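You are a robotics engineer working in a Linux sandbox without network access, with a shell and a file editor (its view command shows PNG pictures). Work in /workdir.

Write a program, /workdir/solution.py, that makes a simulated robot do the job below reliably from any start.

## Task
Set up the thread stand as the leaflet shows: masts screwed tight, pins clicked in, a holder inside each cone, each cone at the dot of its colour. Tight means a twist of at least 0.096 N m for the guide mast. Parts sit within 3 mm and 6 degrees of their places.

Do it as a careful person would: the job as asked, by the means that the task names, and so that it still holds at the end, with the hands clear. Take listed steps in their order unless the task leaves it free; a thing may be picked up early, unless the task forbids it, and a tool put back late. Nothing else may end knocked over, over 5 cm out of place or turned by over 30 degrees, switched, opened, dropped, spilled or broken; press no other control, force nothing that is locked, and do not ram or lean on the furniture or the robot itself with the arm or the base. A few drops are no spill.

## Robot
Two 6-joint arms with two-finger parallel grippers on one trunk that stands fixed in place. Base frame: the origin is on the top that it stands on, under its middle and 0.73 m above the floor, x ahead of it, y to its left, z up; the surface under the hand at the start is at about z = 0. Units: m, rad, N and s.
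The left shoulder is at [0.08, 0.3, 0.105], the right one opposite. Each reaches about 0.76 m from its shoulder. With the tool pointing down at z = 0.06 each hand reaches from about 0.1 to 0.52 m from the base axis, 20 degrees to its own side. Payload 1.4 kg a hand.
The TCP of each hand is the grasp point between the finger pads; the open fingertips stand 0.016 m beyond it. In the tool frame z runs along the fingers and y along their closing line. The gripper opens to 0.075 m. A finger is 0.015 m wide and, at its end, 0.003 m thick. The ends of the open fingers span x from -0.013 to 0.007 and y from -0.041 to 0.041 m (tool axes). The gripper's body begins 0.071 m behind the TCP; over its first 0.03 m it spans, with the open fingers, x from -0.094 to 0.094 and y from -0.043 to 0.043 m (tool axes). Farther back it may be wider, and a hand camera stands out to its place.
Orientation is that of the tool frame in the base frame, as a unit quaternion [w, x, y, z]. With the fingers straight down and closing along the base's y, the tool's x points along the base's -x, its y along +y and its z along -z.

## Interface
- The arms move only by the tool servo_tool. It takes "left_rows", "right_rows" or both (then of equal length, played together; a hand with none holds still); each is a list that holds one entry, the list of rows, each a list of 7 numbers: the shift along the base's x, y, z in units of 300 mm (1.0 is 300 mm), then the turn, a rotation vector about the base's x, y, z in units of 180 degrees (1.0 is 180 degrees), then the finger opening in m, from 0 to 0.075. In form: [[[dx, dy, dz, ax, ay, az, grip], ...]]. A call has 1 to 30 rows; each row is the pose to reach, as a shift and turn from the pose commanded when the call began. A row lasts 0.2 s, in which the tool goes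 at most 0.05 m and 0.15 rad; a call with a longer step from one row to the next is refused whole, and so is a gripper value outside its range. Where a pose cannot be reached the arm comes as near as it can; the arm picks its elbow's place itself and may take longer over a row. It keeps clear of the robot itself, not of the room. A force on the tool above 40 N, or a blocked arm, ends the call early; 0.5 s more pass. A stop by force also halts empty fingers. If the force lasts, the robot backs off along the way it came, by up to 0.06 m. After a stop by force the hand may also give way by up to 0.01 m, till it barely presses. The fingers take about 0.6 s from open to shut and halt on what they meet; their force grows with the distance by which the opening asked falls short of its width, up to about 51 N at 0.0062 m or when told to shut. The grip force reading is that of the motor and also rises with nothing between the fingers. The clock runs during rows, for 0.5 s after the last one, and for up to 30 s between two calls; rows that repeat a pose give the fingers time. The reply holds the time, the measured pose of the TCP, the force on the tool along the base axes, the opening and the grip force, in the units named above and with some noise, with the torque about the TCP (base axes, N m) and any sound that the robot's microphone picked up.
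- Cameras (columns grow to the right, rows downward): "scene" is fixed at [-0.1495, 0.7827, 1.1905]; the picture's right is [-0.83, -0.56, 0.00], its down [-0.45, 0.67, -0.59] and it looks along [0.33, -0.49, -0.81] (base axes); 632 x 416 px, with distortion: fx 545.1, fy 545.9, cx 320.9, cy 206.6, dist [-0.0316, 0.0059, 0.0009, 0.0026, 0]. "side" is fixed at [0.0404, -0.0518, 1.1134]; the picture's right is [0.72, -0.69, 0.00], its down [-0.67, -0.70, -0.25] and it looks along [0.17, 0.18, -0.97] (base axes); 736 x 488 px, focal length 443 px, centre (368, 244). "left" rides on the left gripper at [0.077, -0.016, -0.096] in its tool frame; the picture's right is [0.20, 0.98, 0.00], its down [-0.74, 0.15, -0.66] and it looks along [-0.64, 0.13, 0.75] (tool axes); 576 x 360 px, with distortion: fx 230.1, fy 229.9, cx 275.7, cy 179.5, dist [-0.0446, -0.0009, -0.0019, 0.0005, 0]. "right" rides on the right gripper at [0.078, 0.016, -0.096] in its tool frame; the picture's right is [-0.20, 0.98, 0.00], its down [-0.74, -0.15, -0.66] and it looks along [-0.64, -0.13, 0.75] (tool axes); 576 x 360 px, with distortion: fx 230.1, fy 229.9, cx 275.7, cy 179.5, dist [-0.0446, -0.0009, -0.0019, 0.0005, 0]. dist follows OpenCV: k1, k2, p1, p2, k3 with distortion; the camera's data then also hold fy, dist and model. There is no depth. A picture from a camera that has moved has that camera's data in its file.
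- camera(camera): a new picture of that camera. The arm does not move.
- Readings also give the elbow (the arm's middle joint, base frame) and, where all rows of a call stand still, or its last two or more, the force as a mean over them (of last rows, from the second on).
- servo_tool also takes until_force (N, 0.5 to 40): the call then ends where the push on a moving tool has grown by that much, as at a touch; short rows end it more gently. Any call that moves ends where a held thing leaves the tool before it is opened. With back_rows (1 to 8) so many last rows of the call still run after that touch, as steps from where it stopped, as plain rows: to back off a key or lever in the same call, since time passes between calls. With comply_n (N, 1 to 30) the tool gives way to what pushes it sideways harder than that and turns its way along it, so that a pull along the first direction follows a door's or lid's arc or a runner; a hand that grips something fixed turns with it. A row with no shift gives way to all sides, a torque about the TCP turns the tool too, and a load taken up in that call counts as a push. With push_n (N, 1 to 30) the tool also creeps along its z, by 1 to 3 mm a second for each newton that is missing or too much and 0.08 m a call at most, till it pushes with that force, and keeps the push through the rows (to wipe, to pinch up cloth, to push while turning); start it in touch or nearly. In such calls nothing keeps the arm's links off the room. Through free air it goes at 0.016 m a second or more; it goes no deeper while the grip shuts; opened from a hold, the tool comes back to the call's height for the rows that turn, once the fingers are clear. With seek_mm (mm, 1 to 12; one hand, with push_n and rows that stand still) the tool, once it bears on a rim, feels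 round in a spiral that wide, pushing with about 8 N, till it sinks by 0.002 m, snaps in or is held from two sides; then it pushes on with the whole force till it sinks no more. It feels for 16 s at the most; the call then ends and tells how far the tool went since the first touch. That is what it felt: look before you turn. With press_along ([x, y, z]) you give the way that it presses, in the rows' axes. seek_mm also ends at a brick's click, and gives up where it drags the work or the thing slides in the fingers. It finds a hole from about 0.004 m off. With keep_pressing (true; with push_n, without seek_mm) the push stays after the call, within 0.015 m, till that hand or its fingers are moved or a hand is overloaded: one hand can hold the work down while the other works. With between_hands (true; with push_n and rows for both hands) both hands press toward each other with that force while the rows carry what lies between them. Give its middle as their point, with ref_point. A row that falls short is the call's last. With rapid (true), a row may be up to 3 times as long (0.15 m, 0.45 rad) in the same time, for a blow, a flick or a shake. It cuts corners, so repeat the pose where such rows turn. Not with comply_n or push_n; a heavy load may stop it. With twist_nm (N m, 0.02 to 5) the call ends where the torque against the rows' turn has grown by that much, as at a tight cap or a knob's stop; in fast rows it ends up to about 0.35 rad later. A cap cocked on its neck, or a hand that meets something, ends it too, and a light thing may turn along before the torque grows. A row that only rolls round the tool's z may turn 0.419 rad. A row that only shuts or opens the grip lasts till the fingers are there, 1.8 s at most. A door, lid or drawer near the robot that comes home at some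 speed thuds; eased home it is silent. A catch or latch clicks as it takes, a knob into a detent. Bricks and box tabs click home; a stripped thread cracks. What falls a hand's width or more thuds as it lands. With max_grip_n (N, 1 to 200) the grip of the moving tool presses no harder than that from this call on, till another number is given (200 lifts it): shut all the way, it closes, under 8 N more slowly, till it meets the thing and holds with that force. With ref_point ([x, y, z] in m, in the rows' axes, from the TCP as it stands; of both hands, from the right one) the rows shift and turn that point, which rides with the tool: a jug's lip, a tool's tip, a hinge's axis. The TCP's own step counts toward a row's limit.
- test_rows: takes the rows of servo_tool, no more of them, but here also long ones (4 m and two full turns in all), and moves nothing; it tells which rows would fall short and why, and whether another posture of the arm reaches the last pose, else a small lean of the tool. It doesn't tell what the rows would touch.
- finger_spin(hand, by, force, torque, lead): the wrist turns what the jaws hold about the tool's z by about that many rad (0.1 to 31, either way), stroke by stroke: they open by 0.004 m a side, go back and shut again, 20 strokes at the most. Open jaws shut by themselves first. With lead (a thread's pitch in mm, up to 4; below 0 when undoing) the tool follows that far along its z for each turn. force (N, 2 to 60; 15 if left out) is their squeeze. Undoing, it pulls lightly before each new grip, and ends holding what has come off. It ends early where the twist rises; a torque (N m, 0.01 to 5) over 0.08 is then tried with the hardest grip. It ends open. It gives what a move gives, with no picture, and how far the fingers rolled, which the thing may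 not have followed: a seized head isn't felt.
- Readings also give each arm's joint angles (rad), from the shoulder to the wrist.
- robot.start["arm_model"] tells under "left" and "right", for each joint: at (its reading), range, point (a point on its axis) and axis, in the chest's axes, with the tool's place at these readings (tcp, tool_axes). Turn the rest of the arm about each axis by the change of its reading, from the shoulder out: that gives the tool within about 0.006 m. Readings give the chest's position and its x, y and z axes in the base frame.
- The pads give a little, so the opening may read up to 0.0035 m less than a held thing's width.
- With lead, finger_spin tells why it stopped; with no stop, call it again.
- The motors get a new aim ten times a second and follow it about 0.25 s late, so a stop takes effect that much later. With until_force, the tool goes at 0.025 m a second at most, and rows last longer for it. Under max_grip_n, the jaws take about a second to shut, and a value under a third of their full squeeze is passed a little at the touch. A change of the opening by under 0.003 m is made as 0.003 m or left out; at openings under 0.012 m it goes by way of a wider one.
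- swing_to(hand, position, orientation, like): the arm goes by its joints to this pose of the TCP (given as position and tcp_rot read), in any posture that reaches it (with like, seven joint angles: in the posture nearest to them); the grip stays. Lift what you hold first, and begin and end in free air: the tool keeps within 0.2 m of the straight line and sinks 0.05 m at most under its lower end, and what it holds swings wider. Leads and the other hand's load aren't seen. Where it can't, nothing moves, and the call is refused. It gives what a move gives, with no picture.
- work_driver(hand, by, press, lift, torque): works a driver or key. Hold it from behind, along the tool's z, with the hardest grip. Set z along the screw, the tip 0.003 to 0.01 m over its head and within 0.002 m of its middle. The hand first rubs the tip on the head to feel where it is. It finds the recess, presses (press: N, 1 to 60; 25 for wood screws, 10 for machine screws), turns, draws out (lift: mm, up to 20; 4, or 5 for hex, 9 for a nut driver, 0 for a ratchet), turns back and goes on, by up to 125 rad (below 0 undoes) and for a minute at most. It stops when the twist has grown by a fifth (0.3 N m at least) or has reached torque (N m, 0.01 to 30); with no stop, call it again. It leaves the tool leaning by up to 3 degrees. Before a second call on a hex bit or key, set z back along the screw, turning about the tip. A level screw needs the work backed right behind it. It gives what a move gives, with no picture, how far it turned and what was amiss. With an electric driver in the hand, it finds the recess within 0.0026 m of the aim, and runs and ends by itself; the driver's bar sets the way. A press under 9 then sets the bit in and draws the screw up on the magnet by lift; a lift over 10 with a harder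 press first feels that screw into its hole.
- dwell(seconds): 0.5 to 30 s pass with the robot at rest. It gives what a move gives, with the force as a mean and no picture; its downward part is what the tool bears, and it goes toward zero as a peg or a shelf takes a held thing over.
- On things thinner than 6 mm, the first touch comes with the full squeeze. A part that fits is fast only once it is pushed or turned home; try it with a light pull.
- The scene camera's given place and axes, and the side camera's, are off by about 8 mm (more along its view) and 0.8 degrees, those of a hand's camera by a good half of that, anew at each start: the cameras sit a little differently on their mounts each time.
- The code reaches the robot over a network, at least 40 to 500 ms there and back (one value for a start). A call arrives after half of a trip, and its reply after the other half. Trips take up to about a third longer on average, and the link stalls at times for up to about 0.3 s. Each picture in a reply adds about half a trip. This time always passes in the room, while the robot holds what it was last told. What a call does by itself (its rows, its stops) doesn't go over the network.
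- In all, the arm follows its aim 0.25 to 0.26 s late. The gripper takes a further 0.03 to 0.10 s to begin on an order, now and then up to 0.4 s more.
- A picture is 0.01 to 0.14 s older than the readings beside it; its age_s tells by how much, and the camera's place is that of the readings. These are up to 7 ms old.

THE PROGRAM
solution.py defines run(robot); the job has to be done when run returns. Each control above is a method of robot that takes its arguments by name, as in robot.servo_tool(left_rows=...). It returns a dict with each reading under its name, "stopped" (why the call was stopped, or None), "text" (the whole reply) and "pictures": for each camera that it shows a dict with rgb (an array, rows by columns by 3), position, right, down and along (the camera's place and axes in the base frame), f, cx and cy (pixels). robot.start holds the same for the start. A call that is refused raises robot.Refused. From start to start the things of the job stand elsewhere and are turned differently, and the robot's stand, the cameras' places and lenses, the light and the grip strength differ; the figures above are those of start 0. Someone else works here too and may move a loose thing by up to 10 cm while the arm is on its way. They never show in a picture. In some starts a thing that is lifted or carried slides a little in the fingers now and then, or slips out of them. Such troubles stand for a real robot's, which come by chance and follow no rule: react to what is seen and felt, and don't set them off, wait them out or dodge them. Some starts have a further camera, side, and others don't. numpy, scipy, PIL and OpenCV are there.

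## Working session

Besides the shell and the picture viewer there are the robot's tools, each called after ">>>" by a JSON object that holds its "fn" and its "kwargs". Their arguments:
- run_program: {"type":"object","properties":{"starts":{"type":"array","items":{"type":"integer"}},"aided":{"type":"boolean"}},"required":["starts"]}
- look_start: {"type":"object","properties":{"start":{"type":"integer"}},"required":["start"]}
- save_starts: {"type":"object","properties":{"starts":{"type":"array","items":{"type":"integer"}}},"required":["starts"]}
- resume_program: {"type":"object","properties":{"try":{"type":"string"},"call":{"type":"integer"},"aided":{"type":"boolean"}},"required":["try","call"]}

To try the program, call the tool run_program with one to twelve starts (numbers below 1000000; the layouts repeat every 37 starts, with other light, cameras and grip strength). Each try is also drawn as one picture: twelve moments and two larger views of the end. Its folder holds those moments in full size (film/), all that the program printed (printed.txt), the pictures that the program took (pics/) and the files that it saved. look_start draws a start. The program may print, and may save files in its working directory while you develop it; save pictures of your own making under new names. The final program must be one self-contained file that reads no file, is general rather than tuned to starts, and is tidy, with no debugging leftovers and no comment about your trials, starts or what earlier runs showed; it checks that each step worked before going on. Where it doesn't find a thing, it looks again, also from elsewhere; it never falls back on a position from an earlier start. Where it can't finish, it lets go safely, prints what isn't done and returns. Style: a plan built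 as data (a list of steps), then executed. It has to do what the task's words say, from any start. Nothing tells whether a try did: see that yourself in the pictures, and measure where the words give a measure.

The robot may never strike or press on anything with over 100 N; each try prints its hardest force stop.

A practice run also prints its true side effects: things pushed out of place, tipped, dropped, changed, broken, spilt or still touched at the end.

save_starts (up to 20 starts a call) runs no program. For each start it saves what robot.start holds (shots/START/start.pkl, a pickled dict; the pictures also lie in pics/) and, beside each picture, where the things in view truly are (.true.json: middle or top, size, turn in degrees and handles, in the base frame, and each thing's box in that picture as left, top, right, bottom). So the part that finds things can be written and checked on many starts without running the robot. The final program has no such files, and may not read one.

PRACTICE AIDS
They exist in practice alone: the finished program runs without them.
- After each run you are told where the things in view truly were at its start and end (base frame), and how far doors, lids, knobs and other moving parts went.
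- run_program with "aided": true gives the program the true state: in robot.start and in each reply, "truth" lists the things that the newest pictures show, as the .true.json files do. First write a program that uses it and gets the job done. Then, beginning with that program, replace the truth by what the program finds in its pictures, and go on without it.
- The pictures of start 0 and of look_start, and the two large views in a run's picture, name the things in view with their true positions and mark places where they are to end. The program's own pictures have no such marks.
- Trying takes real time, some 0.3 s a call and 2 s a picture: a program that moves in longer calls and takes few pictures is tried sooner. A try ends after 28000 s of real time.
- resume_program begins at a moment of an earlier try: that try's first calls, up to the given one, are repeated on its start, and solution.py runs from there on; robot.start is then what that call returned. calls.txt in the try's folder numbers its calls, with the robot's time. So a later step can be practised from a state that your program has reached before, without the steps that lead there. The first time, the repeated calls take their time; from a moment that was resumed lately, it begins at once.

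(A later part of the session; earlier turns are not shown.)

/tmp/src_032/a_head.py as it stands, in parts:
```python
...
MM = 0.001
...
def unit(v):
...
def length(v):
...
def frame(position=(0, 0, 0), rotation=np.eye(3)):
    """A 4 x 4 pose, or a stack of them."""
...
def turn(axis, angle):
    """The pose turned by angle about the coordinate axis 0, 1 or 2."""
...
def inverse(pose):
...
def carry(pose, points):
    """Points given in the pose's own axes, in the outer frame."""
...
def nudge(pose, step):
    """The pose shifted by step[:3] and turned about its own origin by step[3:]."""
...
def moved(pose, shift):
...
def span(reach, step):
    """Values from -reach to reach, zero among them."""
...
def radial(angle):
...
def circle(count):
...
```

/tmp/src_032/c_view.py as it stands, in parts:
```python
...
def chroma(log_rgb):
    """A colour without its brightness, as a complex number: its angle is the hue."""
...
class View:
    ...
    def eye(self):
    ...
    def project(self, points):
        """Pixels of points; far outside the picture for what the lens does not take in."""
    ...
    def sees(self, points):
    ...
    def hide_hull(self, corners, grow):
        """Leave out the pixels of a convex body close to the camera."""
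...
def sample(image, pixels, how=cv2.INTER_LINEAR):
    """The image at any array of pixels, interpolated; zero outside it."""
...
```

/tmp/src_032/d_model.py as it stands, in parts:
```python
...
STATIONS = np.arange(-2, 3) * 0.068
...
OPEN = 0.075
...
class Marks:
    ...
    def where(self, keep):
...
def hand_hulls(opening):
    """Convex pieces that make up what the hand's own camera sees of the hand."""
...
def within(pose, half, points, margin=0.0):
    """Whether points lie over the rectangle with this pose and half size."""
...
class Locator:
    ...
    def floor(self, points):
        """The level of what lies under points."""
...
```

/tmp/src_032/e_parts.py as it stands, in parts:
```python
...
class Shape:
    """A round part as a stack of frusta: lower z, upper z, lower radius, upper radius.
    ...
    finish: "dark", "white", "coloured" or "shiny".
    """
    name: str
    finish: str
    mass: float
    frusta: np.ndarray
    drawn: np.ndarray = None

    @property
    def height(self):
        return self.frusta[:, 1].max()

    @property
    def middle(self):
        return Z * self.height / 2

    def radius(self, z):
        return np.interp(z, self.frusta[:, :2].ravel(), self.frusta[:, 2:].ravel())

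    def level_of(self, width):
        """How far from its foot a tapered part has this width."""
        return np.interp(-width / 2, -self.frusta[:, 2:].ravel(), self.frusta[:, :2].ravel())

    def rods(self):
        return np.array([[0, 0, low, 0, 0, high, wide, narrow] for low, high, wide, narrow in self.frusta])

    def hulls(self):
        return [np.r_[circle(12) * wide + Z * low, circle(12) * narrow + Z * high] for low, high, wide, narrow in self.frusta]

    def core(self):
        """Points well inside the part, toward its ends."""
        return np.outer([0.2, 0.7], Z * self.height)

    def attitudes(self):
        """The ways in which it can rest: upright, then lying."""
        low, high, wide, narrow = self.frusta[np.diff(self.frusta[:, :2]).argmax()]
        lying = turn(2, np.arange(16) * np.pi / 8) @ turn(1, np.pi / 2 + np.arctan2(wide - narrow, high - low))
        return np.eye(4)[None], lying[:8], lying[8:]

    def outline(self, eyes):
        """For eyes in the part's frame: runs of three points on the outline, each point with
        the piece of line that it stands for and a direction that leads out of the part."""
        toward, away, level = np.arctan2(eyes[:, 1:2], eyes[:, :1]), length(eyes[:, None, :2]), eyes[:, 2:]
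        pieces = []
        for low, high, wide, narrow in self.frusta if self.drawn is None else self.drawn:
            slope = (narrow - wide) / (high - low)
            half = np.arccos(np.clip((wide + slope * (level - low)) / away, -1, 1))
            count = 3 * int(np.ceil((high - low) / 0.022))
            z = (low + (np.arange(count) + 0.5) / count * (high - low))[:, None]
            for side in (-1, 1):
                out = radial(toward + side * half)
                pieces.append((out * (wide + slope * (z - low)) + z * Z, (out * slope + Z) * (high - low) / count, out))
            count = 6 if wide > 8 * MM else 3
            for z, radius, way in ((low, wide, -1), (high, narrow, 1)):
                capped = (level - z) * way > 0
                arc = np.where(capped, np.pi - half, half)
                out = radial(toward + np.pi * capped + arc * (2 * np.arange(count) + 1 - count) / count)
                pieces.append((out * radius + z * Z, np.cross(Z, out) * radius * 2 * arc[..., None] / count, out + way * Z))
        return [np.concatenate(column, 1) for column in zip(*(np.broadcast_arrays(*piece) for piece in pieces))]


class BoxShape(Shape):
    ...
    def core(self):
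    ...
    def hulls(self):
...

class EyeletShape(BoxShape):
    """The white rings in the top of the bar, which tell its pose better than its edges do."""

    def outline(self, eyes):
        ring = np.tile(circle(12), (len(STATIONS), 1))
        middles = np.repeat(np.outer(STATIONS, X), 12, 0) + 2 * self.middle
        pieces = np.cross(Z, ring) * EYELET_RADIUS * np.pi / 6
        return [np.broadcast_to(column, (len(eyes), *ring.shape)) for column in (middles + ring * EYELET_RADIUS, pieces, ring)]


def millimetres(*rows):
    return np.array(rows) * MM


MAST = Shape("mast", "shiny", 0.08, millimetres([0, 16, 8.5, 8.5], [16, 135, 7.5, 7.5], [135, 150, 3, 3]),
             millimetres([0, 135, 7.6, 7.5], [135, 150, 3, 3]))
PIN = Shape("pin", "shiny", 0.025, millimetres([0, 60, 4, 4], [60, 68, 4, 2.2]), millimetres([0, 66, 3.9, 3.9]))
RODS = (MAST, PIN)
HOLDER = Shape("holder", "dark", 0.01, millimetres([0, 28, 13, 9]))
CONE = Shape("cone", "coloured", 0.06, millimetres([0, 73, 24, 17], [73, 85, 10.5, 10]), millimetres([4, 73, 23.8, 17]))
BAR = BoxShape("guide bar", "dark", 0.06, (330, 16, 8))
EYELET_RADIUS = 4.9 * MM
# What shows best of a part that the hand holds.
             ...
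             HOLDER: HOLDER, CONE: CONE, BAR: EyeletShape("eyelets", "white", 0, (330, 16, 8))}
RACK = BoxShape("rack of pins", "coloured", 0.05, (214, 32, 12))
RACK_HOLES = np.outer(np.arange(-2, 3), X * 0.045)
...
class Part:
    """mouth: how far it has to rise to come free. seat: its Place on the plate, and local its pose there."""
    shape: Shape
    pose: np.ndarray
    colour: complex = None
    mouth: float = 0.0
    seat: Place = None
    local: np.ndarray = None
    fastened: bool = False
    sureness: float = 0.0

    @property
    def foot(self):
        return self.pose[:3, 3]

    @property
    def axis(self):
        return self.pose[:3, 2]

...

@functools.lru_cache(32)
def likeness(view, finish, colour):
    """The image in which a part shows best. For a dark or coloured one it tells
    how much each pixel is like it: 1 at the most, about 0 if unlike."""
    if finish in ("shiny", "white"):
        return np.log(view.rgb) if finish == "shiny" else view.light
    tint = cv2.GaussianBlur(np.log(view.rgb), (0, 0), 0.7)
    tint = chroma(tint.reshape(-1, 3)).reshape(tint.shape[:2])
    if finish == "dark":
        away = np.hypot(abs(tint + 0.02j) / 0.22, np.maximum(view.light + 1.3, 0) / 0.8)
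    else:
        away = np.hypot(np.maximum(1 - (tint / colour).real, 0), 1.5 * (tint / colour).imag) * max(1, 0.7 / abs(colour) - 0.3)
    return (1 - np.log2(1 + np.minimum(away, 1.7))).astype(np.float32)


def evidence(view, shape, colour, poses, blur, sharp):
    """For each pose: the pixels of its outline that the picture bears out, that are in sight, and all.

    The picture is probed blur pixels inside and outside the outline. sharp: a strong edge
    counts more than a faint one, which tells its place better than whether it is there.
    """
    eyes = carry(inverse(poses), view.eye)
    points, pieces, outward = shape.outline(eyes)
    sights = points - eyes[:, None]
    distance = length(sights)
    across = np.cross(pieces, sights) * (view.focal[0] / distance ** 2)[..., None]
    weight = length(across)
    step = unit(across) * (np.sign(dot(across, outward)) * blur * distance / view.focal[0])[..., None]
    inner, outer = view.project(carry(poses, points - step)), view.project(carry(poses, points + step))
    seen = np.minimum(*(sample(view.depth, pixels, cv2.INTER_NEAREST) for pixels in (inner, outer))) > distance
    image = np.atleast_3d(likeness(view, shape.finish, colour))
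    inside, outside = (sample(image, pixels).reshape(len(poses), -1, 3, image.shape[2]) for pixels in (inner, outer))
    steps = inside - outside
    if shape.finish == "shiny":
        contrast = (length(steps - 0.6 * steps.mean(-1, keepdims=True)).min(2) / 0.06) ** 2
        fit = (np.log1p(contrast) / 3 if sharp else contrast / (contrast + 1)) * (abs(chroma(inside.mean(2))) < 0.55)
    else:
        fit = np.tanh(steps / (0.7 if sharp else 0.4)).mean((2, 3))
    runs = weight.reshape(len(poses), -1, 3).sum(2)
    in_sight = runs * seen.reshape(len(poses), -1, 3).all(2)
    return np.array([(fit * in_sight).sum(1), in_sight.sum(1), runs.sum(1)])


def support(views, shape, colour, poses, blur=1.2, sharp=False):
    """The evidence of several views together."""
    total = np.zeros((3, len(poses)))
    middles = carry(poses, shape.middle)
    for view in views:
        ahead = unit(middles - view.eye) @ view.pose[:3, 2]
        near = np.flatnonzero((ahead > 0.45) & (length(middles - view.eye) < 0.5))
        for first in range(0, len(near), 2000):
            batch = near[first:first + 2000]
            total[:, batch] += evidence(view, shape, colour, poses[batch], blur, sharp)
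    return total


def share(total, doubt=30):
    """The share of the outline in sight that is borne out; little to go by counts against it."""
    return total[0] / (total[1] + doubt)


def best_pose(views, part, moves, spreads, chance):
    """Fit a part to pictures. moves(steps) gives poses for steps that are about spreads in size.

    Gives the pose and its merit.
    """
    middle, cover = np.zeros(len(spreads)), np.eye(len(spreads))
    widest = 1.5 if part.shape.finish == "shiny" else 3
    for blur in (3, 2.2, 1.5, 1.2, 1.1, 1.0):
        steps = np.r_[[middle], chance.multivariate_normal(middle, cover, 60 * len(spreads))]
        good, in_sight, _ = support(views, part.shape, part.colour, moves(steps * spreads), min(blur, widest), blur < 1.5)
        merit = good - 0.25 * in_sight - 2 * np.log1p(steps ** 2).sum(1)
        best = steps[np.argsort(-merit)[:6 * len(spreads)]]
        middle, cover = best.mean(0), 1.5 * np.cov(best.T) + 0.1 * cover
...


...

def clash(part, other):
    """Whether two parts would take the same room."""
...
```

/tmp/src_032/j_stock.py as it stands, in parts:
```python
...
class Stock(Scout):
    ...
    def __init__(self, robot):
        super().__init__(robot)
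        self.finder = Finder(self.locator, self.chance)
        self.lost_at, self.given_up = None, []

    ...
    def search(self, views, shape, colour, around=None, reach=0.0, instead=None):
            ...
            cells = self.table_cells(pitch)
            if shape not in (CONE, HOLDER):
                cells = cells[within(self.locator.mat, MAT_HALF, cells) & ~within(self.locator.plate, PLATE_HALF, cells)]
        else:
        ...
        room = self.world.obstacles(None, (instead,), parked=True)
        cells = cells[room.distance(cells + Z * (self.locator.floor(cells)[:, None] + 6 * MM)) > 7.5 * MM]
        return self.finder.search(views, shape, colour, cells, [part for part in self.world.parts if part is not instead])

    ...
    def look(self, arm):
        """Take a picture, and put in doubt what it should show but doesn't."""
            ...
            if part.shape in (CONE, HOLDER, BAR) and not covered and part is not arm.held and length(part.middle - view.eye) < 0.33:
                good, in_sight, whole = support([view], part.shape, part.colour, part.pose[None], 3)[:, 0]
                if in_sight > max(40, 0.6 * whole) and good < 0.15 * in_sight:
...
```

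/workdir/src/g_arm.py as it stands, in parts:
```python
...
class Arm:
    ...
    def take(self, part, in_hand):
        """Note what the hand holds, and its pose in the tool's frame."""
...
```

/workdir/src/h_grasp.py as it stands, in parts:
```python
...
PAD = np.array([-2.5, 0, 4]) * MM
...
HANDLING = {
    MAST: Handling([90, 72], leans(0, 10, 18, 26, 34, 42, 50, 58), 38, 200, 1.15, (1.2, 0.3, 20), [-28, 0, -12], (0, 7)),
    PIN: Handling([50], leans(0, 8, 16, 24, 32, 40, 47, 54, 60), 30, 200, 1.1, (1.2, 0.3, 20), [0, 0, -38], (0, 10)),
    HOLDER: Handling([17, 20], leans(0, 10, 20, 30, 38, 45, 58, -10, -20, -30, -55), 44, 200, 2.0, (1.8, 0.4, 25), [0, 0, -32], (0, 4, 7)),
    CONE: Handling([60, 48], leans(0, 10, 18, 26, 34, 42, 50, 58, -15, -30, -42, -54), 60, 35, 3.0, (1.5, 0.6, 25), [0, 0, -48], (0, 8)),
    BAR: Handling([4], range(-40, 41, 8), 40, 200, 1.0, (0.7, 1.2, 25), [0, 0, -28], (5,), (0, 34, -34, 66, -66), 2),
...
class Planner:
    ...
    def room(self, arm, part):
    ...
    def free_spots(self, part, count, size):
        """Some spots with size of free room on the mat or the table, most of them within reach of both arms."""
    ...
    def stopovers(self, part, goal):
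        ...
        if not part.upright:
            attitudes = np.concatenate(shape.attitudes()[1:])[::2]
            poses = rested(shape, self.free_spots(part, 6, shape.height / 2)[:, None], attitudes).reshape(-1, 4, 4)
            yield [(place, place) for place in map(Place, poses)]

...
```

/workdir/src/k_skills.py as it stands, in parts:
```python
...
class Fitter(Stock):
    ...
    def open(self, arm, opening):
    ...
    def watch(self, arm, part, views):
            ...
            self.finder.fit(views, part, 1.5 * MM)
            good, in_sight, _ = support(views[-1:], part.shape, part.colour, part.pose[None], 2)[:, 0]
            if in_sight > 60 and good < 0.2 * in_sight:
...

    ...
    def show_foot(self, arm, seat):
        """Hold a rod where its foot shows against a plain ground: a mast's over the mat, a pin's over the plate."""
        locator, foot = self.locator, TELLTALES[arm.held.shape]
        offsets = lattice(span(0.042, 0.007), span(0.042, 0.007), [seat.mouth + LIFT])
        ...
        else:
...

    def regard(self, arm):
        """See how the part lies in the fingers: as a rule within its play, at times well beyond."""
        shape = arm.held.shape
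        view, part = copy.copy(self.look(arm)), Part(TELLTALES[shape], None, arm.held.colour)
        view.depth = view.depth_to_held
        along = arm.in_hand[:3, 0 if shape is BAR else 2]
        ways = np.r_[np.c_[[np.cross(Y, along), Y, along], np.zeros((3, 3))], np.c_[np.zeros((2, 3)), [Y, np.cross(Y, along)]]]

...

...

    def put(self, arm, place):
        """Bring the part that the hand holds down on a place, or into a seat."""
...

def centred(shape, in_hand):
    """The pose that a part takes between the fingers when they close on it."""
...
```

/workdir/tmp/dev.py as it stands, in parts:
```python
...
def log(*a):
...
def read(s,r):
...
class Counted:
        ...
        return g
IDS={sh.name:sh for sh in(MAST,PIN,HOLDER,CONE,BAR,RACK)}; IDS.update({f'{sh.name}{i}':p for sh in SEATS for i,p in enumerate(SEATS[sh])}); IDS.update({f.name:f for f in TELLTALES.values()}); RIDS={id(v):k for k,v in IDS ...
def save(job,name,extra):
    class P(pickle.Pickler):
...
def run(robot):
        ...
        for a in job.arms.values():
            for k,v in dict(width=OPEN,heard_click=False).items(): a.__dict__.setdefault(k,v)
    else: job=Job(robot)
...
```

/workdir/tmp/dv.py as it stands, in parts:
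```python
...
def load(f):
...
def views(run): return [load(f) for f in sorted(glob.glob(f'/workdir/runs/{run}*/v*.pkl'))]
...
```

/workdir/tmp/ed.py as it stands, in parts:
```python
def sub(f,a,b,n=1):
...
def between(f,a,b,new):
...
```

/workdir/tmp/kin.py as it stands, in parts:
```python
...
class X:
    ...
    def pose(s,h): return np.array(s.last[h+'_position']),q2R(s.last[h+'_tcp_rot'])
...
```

```bash
cd /workdir/tmp && cat > /tmp/p.py <<'E'
from ed import *
E='src/e_parts.py'
between(E,'    def core(self):\n        """Points well','    def outline(self, eyes):\n        """For eyes','''    def core(self):
        """Points well inside the part, toward its ends."""
        return np.outer([0.2, 0.7], Z * self.height)

''')
between(E,'    def attitudes(self):\n        return [turn(2','    def hulls(self):\n        return [box_corners','')
between(E,'class EyeletShape','def millimetres','''class Rings(Shape):
    """Circles in the top of a part, lighter than what is round them or, with way -1, darker."""

    def __init__(self, middles, radius, way):
        super().__init__("rings", "white", 0, np.zeros((1, 4)))
        ring = np.tile(circle(12), (len(middles), 1))
        self.lines = np.repeat(middles, 12, 0) + ring * radius, np.cross(Z, ring) * radius * np.pi / 6, ring * way

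    def outline(self, eyes):
        points, pieces, outward = (np.broadcast_to(column, (len(eyes), *column.shape)) for column in self.lines)
        return points, pieces * (eyes[:, None, 2:] > points[..., 2:]), outward


''')
sub(E,'millimetres([4, 73, 23.8, 17]))','millimetres([6.5, 74.5, 23, 16.5]))')
between(E,'EYELET_RADIUS = 4.9','RACK = BoxShape','''COLLAR = Shape("collar", "shiny", 0, millimetres([0, 16, 8.3, 8.3]))
PLUG = Shape("plug", "dark", 0, millimetres([0, 12, 3.6, 3.7]))
BORE, EYELETS = Rings([Z * HOLDER.height], 4.4 * MM, -1), Rings(np.outer(STATIONS, X) + Z * BAR.height, 4.9 * MM, 1)
# What shows best of a part that the hand holds.
TELLTALES = {MAST: (COLLAR,), PIN: (PLUG,), HOLDER: (HOLDER, BORE), CONE: (CONE,), BAR: (EYELETS,)}
''')
sub(E,'''    """mouth: how far it has to rise to come free. seat: its Place on the plate, and local its pose there."""''','''    """mouth: how far it has to rise to come free. seat: its Place on the plate, and local its pose there.

    propped: it rests on or against other things.
    """''')
sub(E,'''    fastened: bool = False
''','''    fastened: bool = False
    propped: bool = False
''')
sub(E,'''    def rods(self):
        rods = self.shape.rods()''','''    @property
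    def lying(self):
        return abs(self.axis[2]) < 0.7

    @property
    def signs(self):
        """The shapes by which it shows in a picture."""
        return (PIN, PLUG) if self.shape is PIN and not self.mouth else (self.shape,)

    def rods(self):
        rods = self.shape.rods()''')
between(E,'@functools.lru_cache(32)','def evidence(','''@functools.lru_cache(32)
def likeness(view, finish, colour):
    """The image in which a finish shows best. For a dark, grey or coloured one it tells
    how much each pixel is like it: 1 at the most, about 0 if unlike."""
    if finish in ("shiny", "white"):
        return np.log(view.rgb) if finish == "shiny" else view.light
    tint = cv2.GaussianBlur(np.log(view.rgb), (0, 0), 0.7)
    tint = chroma(tint.reshape(-1, 3)).reshape(tint.shape[:2])
    if finish == "dark":
        away = np.hypot(abs(tint + 0.02j) / 0.22, np.maximum(view.light + 1.3, 0) / 0.8)
    elif finish == "grey":
        away = np.hypot(abs(tint) / 0.4, np.minimum(view.light + 0.6, 0) / 0.6)
    else:
        away = np.hypot(np.maximum(1 - (tint / colour).real, 0), 1.5 * (tint / colour).imag) * max(1, 0.7 / abs(colour) - 0.3)
    return (1 - np.log2(1 + np.minimum(away, 1.7))).astype(np.float32)


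''')
between(E,'def support(','def share(','''def support(views, signs, colour, poses, blur=1.2, sharp=False):
    """The evidence of several views for all the signs of a part together."""
    total = np.zeros((3, len(poses)))
    middles = carry(poses, signs[0].middle)
    for view, shape in itertools.product(views, signs):
        ahead = unit(middles - view.eye) @ view.pose[:3, 2]
        near = np.flatnonzero((ahead > 0.45) & (length(middles - view.eye) < 0.5))
        for first in range(0, len(near), 2000):
            batch = near[first:first + 2000]
            total[:, batch] += evidence(view, shape, colour, poses[batch], blur, sharp)
    return total


''')
between(E,'def best_pose(','def clash(','''def best_pose(views, signs, colour, moves, spreads, chance, firmness=2):
    """Fit a part to pictures. moves(steps) gives poses for steps that are about spreads in size.

    Gives the pose and its merit. firmness: what it costs to go beyond the spreads.
    """
    middle, cover = np.zeros(len(spreads)), np.eye(len(spreads))
    widest = 1.5 if signs[0].finish == "shiny" else 3
    for blur in (3, 2.2, 1.5, 1.2, 1.1, 1.0):
        steps = np.r_[[middle], chance.multivariate_normal(middle, cover, 60 * len(spreads))]
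        good, in_sight, _ = support(views, signs, colour, moves(steps * spreads), min(blur, widest), blur < 1.5)
        merit = good - 0.25 * in_sight - firmness * np.log1p(steps ** 2).sum(1)
        best = steps[np.argsort(-merit)[:6 * len(spreads)]]
        middle, cover = best.mean(0), 1.5 * np.cov(best.T) + 0.1 * cover
    return moves(middle[None] * spreads)[0], merit.max()


class Finder:
    """Finds the parts that rest on the table in pictures whose poses are known."""

    def __init__(self, world, chance):
        self.world, self.locator, self.chance = world, world.locator, chance

    def ground(self, points):
        """The level of what lies under points, the loose bar and the rack included."""
        levels = self.locator.floor(points)
        for part in self.world.parts:
            if part.shape in (BAR, RACK) and not part.seat:
                levels = np.where(within(part.pose, part.shape.half[:2], points), part.foot[2] + part.shape.height, levels)
        return levels

    def rested(self, shape, middles, attitudes):
        """Poses with these attitudes, their middles over middles, let down on what is under them."""
        poses = moved(attitudes, middles - carry(attitudes, shape.middle))
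        corners = carry(poses, np.concatenate(shape.hulls()))
        return moved(poses, Z * (self.locator.floor(corners) - corners[..., 2]).max(-1)[..., None])

    def laid(self, shape, middles, heading):
        """Poses of a part on its side, its middle over middles, that bridge the steps under it."""
        levels = np.linspace(0, shape.height, 10)
        along, radii = levels - shape.height / 2, shape.radius(levels)
        track = middles[:, None] + np.outer(along, radial(heading))
        sides = np.outer(0.6 * radii, radial(heading + np.pi / 2))
        heights = np.maximum(self.ground(track + sides), self.ground(track - sides)) + radii
        slopes = (heights[:, None, 5:] - heights[:, :5, None]) / (along[5:] - along[:5, None])
        bridges = (heights[:, :5, None] - slopes * along[:5, None]).reshape(-1, 25)
        slope = np.take_along_axis(slopes.reshape(-1, 25), bridges.argmax(1)[:, None], 1)[:, 0]
        attitudes = turn(2, heading) @ turn(1, np.pi / 2 - np.arctan(slope))
        return moved(attitudes, np.c_[middles[:, :2], bridges.max(1)] - carry(attitudes, shape.middle))

    def fit(self, views, part, reach):
        """Bring the pose of a resting part into line with the pictures; gives the evidence."""
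        shape, start, middle = part.shape, part.pose, part.middle
        astride = np.ptp(self.ground(carry(start, np.concatenate(shape.hulls()) * [1.15, 1.15, 1]))) > 0
        swing, standing = 3 * reach / shape.height, False
        if part.propped or part.lying and astride:
            spreads = [reach, reach, reach, swing, swing, swing]
        elif shape in (BAR, RACK):
            spreads = [reach, reach, reach * (shape is BAR), 0, 0, 4 * reach]
        elif part.seat:
            spreads = [0, 0, reach * (shape not in RODS), 0.04, 0.04, 0]
        elif part.mouth or part.lying:
            spreads = [reach, reach, 0, 0, 0, swing * part.lying]
        else:
            spreads, standing = [reach, reach, 0, *[0.25 * astride * (shape not in RODS)] * 2, 0], True
        spreads, pivot = np.array(spreads), frame(0 * Z if part.seat else shape.middle)

        def moves(steps):
            steps = steps @ np.eye(6)[spreads > 0]
            if standing:
                return self.rested(shape, middle + steps[:, :3], nudge(frame(0 * Z, start[:3, :3]), steps * [0, 0, 0, 1, 1, 1]))
            return nudge(start @ pivot, steps) @ inverse(pivot)

        part.pose, _ = best_pose(views, part.signs, part.colour, moves, spreads[spreads > 0], self.chance)
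        if part.seat:
            part.local = inverse(self.locator.plate) @ part.pose
        return support(views, part.signs, part.colour, part.pose[None])[:, 0]

    def search(self, views, shape, colour, cells, taken, fallen):
        """The parts of one kind that the pictures show over cells, the surest first.

        taken: the parts that are known already. fallen: it may have come to rest in any way.
        """
        @functools.cache
        def widened(view, finish):
            return cv2.dilate(likeness(view, finish, colour), np.ones((4, 4), np.uint8))

        def filled(points, finish="grey" if shape in RODS else shape.finish):
            like, count = 0, 0.1
            for view in views:
                seen = view.sees(points) & (length(points - view.eye) < 0.5)
                like, count = like + seen * np.maximum(sample(widened(view, finish), view.project(points)), 0), count + seen
            return (like + 0.038) / count

        def likely(batches):
            poses = np.concatenate([poses[filled(carry(poses, shape.core())).min(1) > 0.3] for poses in batches])
            if shape is PIN:
                poses = poses[filled(carry(poses, PLUG.middle), "dark") > 0.4]
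            return poses[self.chance.permutation(len(poses))[:40000 if shape in RODS else 5000]]

        families = [self.rested(shape, cells, np.eye(4))] if shape in RODS else []
        levels = self.locator.floor(cells)[:, None] + np.r_[shape.height / 2, shape.radius(shape.height / 2) + [0, 0.009 * fallen]]
        cells = cells[filled(cells[:, None] * [1, 1, 0] + levels[..., None] * Z).max(1) > 0.42]
        if shape in (BAR, RACK):
            flat = cells * [1, 1, 0] + Z * self.locator.floor(cells)[:, None]
            poses = likely(moved(turn(2, heading), flat) for heading in np.arange(0, np.pi, 0.035))
            families.append(self.rested(shape, poses[:, :3, 3], frame(0 * Z, poses[:, :3, :3])))
        elif shape not in RODS:
            families += [likely([self.rested(shape, cells, turn(0, flip))]) for flip in (0, np.pi)[:1 + (fallen and shape is HOLDER)]]
        if shape in (CONE, HOLDER) or shape in RODS and fallen:
            headings = np.linspace(0, 2 * np.pi, 96 if shape in RODS else 16, endpoint=False).reshape(2, -1)
            families += [likely(self.laid(shape, cells, heading) for heading in half) for half in headings]
        return self.pick_out(views, Part(shape, None, colour), families, taken)

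    def pick_out(self, views, kind, families, taken):
        """Fit the best poses of each family, and keep those that are borne out and leave each other room."""
        shape, fitted = kind.shape, []
        for poses in families:
            scores = share(support(views, kind.signs, kind.colour, poses, 1.5 if shape in RODS else 3))
            middles = carry(poses, shape.middle)
            for _ in range(8):
                if not len(scores) or scores.max() < 0.35:
                    break
                part = Part(shape, poses[scores.argmax()], kind.colour)
                scores[length(middles - part.middle) < max(0.02, shape.height / 3)] = 0
                if not any(clash(part, other) for other in taken):
                    part.sureness = share(self.fit(views, part, 3 * MM)) + 0.04 * part.upright
                    fitted.append(part)
        found = []
        for part in sorted(fitted, key=lambda part: -part.sureness):
            if part.sureness > 0.35 and not any(clash(part, other) for other in found):
                found.append(part)
        return found


''')
sub(E,"return np.outer([0.2, 0.7], Z * self.height)","return np.outer([0.3, 0.55, 0.8] if self.finish == \"shiny\" else [0.2, 0.7], Z * self.height)")
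J='src/j_stock.py'
sub(J,'Finder(self.locator, self.chance)','Finder(self.world, self.chance)')
sub(J,'''            if shape not in (CONE, HOLDER):
''','''            if shape not in (CONE, HOLDER) and self.lost_at is None:
''')
sub(J,'''> 7.5 * MM]
        return self.finder.search(views, shape, colour, cells, [part for part in self.world.parts if part is not instead])''','''> min(7.5 * MM, 0.8 * shape.radius(0))]
        taken = [part for part in self.world.parts if part is not instead]
        return self.finder.search(views, shape, colour, cells, taken, self.lost_at is not None)''')
sub(J,'support([view], part.shape, ','support([view], part.signs, ')
K='src/k_skills.py'
sub(K,'support(views[-1:], part.shape, ','support(views[-1:], part.signs, ')
sub(K,'locator, foot = self.locator, TELLTALES[arm.held.shape]','locator, foot = self.locator, TELLTALES[arm.held.shape][0]')
between(K,'    def regard(','    def put(','''    def regard(self, arm):
        """See how the part lies in the fingers: as a rule within its play, at times slid or pivoted well beyond."""
        shape, view = arm.held.shape, copy.copy(self.look(arm))
        view.depth = view.depth_to_held
        arm.take(arm.held, pose_in_hand(view, arm.tool, arm.held, arm.in_hand, self.chance))

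''')
sub(K,'''def centred(''','''def pose_in_hand(view, tool, part, in_hand, chance):
    shape, signs, play = part.shape, TELLTALES[part.shape], HANDLING[part.shape].play
    firmness = max(2, support([view], signs, part.colour, (tool @ in_hand)[None])[1, 0] / 30)

    def fit(pivot, spreads):
        start = frame(PAD) @ turn(1, pivot) @ frame(-PAD) @ in_hand
        along = start[:3, 0 if shape is BAR else 2]
        ways = np.r_[np.c_[[np.cross(Y, along), Y, along], np.zeros((3, 3))], np.c_[np.zeros((2, 3)), [Y, np.cross(Y, along)]]]
        return best_pose([view], signs, part.colour, lambda steps: tool @ nudge(frame(PAD), steps @ ways) @ frame(-PAD) @ start,
                         spreads, chance, firmness)

    steady, merit = fit(0, play)
    pivots = span(0.7, 0.35) if shape in (HOLDER, CONE) else [0]
    slid, other_merit = max((fit(pivot, play * [2.5, 1, 2.5, 4, 1]) for pivot in pivots), key=lambda found: found[1])
    return inverse(tool) @ (slid if other_merit > merit + 0.1 * abs(merit) + 2 * firmness else steady)


def centred(''')
H='src/h_grasp.py'
between(H,'            attitudes = np.concatenate(shape.attitudes()','            yield [(place, place) for place in map','''            spots = self.free_spots(part, 6, shape.height / 2)
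            poses = np.concatenate([self.finder.laid(shape, spots, heading) for heading in np.arange(8) * np.pi / 4])
''')
sub(H,'-55), 44, 200, 2.0, (1.8, 0.4, 25)','-55), 44, 200, 2.0, (1.0, 1.0, 25)')
sub(H,'60, 35, 3.0, (1.5, 0.6, 25)','60, 35, 3.0, (1.0, 1.0, 20)')
sub('tmp/dev.py',"IDS.update({f.name:f for f in TELLTALES.values()}); ","")
sub('tmp/dev.py',"for k,v in dict(width=OPEN,heard_click=False).items(): a.__dict__.setdefault(k,v)","""if 'lag' in a.__dict__: a.lags=np.tile(a.__dict__.pop('lag'),(2,1))*.85; a.lags_seen=np.zeros((2,6))
            for k,v in dict(clear_level=None).items(): a.__dict__.setdefault(k,v)
        job.finder.world=job.world""")
E
PYTHONPATH=. python3 /tmp/p.py; cd ..; ./build.sh tmp/dev.py; cd tmp; cat > r1.py <<'E'
# offline regard on logged in-hand views: r1.py RUN kind
from dv import *
SH={s.name:s for s in(MAST,PIN,HOLDER,CONE,BAR)}; nums=lambda s:[float(x) for x in re.findall(r'-?\d+\.?\d*',s)]
for d in sorted(glob.glob(f'/workdir/runs/{sys.argv[1]}*/log.txt')):
    L=open(d).read().split('\n'); out=[]
    for i,l in enumerate(L):
        if '] regard foot' in l and L[i+1].startswith('  v'):
            n=int(L[i+1].split()[0][1:]); v=load(f'{d[:-7]}v{n:03d}.pkl')
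            if v.held[0]!=sys.argv[2]: continue
            S=SH[v.held[0]]; v.depth[:]=0; v.depth[3:-3,3:-3]=9
            for hull in hand_hulls(v.opening): v.hide_hull(carry(v.tool,hull),4)
            h=pose_in_hand(v,v.tool,Part(S,None,v.held[2]),v.held[1],np.random.default_rng(0)); P=inverse(v.plate)@v.tool
            dm=(carry(P@h,S.middle)-carry(P@v.held[1],S.middle))*1000; df=((P@h)-(P@v.held[1]))[:3,3]*1000; t=re.search(S.name+r'(\[.*?\])t(\d+)',L[i+2])
            tb=np.array(nums(t[1]))-nums(L[i+2])[:3] if t else None
            print(d[-10:-8],n,'foot',df,'mid',dm,'tilt %.0f'%np.degrees(np.arccos((P@h)[2,2])),'| T-B',tb,t and t[2])
E
python3 r1.py 032 cone;  python3 r1.py 032 holder
```

```text
42 90 foot [ 0.7 -0.1  0.5] mid [ 0.4 -0.1  0.5] tilt 0 | T-B [-0.4  0.1  1.7] 1
42 103 foot [ 0.2  5.2 16.3] mid [0.  1.3 2. ] tilt 115 | T-B [-0.2  0.6  1. ] 94
42 108 foot [-0.1 -0.1 -4.6] mid [-0.7  1.1 -4.6] tilt 2 | T-B [-2.6  2.4 -3.6] 1
42 114 foot [1.9 0.2 1.2] mid [1.2 0.1 1.2] tilt 1 | T-B [-1.1  0.2  2.9] 2
50 79 foot [-0.8 -0.2  0.2] mid [-0.6 -0.1  0.2] tilt 1 | T-B [-0.2 -0.9  2.6] 0
50 84 foot [-0.7  1.6 -0.2] mid [-0.6  1.3 -0.2] tilt 1 | T-B [-3.3  4.6  2.4] 3
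50 90 foot [-0.9 -0.8 -0.9] mid [-0.9 -0.5 -0.9] tilt 0 | T-B [-0.3  0.7  2. ] 3
50 96 foot [ 0.  -1.3  0.5] mid [ 0.1 -0.8  0.5] tilt 1 | T-B [-0.4 -0.1  1.6] 1
50 101 foot [-0.7  0.  -0.5] mid [-0.6  0.  -0.5] tilt 1 | T-B [-3.  -0.6  1.2] 2
62 99 foot [0.3 0.  0.1] mid [0.1 0.  0.1] tilt 0 | T-B [-0.2  0.3  0.8] 3
62 104 foot [ 1.  -1.1  0.3] mid [ 0.5 -0.8  0.3] tilt 1 | T-B [0.6 0.3 1.7] 1
62 113 foot [ 0.4  0.  -0.1] mid [ 0.2  0.  -0.1] tilt 0 | T-B [-0.6  1.6  0.9] 0
62 118 foot [-4.8 -0.2  2.2] mid [-5.9 -0.1  2.2] tilt 1 | T-B [-2.2  0.1 -0.3] 0
73 101 foot [ 0.9 -0.3 -0.5] mid [ 0.4 -0.2 -0.5] tilt 1 | T-B [-0.9  1.3  2.3] 1
73 107 foot [ 0.1 -2.6  0.4] mid [ 0.  -1.3  0.4] tilt 1 | T-B [ 0.2 -0.7  1. ] 1
73 112 foot [ 0.7 -0.3  0.3] mid [ 0.6 -0.2  0.3] tilt 1 | T-B [0.2 1.  1.1] 1
73 117 foot [-1.8  0.6 -0.9] mid [-1.6  0.3 -0.9] tilt 0 | T-B [-0.2  0.6 -1.7] 1
42 62 foot [ 0.2  0.2 -0.1] mid [ 0.2  0.2 -0.1] tilt 0 | T-B [-0.7  1.   0.1] 1
42 67 foot [ 0.7 -0.3  3.6] mid [ 0.8 -0.4  3.6] tilt 1 | T-B [ 0.3 -0.7  3.3] 1
42 68 foot [ 2.9 -1.5  1.1] mid [0.  0.2 0.7] tilt 14 | T-B [-8.6  4.5  0.7] 38
42 69 foot [ 4.1 -2.4  1.4] mid [ 0.8 -0.4  0.9] tilt 16 | T-B [-8.1  4.   0.2] 39
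42 70 foot [ 5.5 -3.2  2.4] mid [ 1.3 -0.7  1.6] tilt 19 | T-B [-8.7  4.2  0. ] 40
42 71 foot [-0.1  0.1  0. ] mid [-0.1  0.1  0. ] tilt 0 | T-B [-9.8  4.6 -1.1] 45
42 72 foot [ 0.6 -0.5 -0.7] mid [-0.7  0.3 -0.8] tilt 6 | T-B [-8.6  4.9  0.8] 40
42 73 foot [ 0.4 -0.2  1.5] mid [ 0.4 -0.1  1.5] tilt 1 | T-B [-7.8  4.1  0.8] 41
42 74 foot [0.2 0.  0.6] mid [0.2 0.1 0.6] tilt 0 | T-B [-9.7  5.1  0.2] 41
42 79 foot [ 0.3 -0.1  0. ] mid [0.2 0.  0. ] tilt 0 | T-B [ 0.3 -0.8  0.7] 1
42 84 foot [-0.5  0.3  0.3] mid [-0.4  0.3  0.3] tilt 0 | T-B [-1.4  2.3  0.1] 0
50 54 foot [-1.1  0.1  2.9] mid [-0.5 -0.1  2.8] tilt 4 | T-B [-0.7 -0.1  5.4] 1
50 59 foot [ 0.2  0.  -0.2] mid [ 0.2  0.  -0.2] tilt 1 | T-B [ 0.4  1.2 -0.5] 1
50 64 foot [-0.1  0.2  1.2] mid [-0.5 -0.2  1.2] tilt 2 | T-B [0.7 0.4 4.3] 1
50 69 foot [ 0.8 -0.1 -2.9] mid [ 0.6  0.  -2.9] tilt 1 | T-B [ 2.1 -0.4 -0.5] 1
50 74 foot [ 0.1 -0.6  0.1] mid [-0.3 -0.1  0.1] tilt 2 | T-B [-0.2  1.5 -1. ] 3
57 53 foot [5.1 8.7 6.1] mid [0.5 0.6 2.5] tilt 42 | T-B [-0.9  1.3  3.3] 1
57 58 foot [ 0.1 -0.2 -0.5] mid [ 0.1 -0.2 -0.5] tilt 0 | T-B [ 0.4 -0.2  0.6] 1
57 59 foot [-2.7  3.1 -2.9] mid [ 0.7 -0.6 -3.8] tilt 21 | T-B [ 5.5 -3.9 -0.8] 25
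57 60 foot [-3.5  3.6  0.3] mid [ 1.2 -1.7 -1.5] tilt 30 | T-B [ 3.4 -3.6 -0.2] 31
57 61 foot [-3.7  4.   0.4] mid [ 1.1 -1.7 -1.7] tilt 32 | T-B [ 4.5 -3.5  0.7] 33
57 62 foot [-7.   4.9  2.7] mid [-0.3 -2.1 -1.1] tilt 44 | T-B [ 3.7 -6.6  0.8] 38
57 63 foot [-5.2  3.6  3.7] mid [ 1.6 -3.7 -0.5] tilt 45 | T-B [ 4.9 -7.3  0.5] 41
57 64 foot [-5.4  3.7  2.7] mid [ 1.3 -3.6 -1. ] tilt 43 | T-B [ 4.5 -7.   0.4] 41
57 65 foot [-4.   1.6  2.8] mid [ 2.7 -5.7 -1.2] tilt 44 | T-B [ 5.1 -7.9  1.4] 46
57 66 foot [ 0.1 -0.1 -0. ] mid [ 0. -0. -0.] tilt 1 | T-B [ 5.7 -9.2 -0.3] 46
57 67 foot [ 4.9 -4.9  1.4] mid [ 0.6 -0.5 -0.1] tilt 26 | T-B [ 3.9 -6.2  1.4] 46
57 68 foot [ 5.3 -5.1  1. ] mid [ 0.8 -0.7 -0.5] tilt 27 | T-B [ 4.4 -7.5  1.4] 46
57 69 foot [ 7.5 -7.5  2.1] mid [ 1.  -1.1 -1.2] tilt 40 | T-B [ 4.6 -8.7  0.6] 47
57 70 foot [-4.7  5.6  1.9] mid [-0.5 -3.  -1.7] tilt 42 | T-B [ 0.9 -8.5  1.8] 42
57 71 foot [-2.1  0.5  4. ] mid [ 2.  -7.6  0.7] tilt 40 | T-B [ 1.3 -9.9  2.4] 43
57 72 foot [ 5.6 -9.4  2.1] mid [ 0.9 -1.1 -1.6] tilt 42 | T-B [ 1.8 -9.6  2. ] 44
57 73 foot [-5.7  3.8  2.8] mid [-0.8 -4.5 -1.1] tilt 44 | T-B [ 0.5 -9.   2. ] 45
57 74 foot [-3.5  2.7  2.9] mid [ 0.9 -5.7 -0.8] tilt 42 | T-B [ 1.  -8.8  1.8] 44
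57 75 foot [-6.3  6.2  1.1] mid [-1.8 -2.2 -2.6] tilt 42 | T-B [ 0.6 -7.8  1.2] 44
62 79 foot [ 1.  -1.5 -0.5] mid [ 0.9 -1.7 -0.5] tilt 2 | T-B [ 1.4 -2.4 -0.3] 2
62 84 foot [-1.4  0.8 -0.2] mid [-1.5  0.9 -0.2] tilt 1 | T-B [-2.2  0.6  0.8] 2
62 89 foot [ 1.7 -1.   0.2] mid [ 1.6 -1.1  0.2] tilt 1 | T-B [ 1.7 -1.2 -0.3] 1
62 94 foot [-0.  -0.  -0.3] mid [ 0.  -0.1 -0.3] tilt 0 | T-B [-0.3  0.4 -0.5] 0
73 54 foot [-0.7  2.  -1.3] mid [-0.4  0.5 -1.4] tilt 6 | T-B [ 0.6  0.  -4.1] 6
73 59 foot [-0.2 -0.  -0. ] mid [-0.2  0.  -0. ] tilt 0 | T-B [-0.8 -0.6  0.4] 1
73 64 foot [-2.1 -0.8 -2.8] mid [-2.1 -0.9 -2.8] tilt 1 | T-B [-2.3 -1.7 -2.6] 1
73 78 foot [0.3 0.7 0.4] mid [0.3 0.7 0.4] tilt 1 | T-B [ 0.9  1.2 -0.5] 3
73 83 foot [-0.8  0.3  0.4] mid [-0.7  0.3  0.4] tilt 1 | T-B [-0.9  0.8  0.6] 0
```

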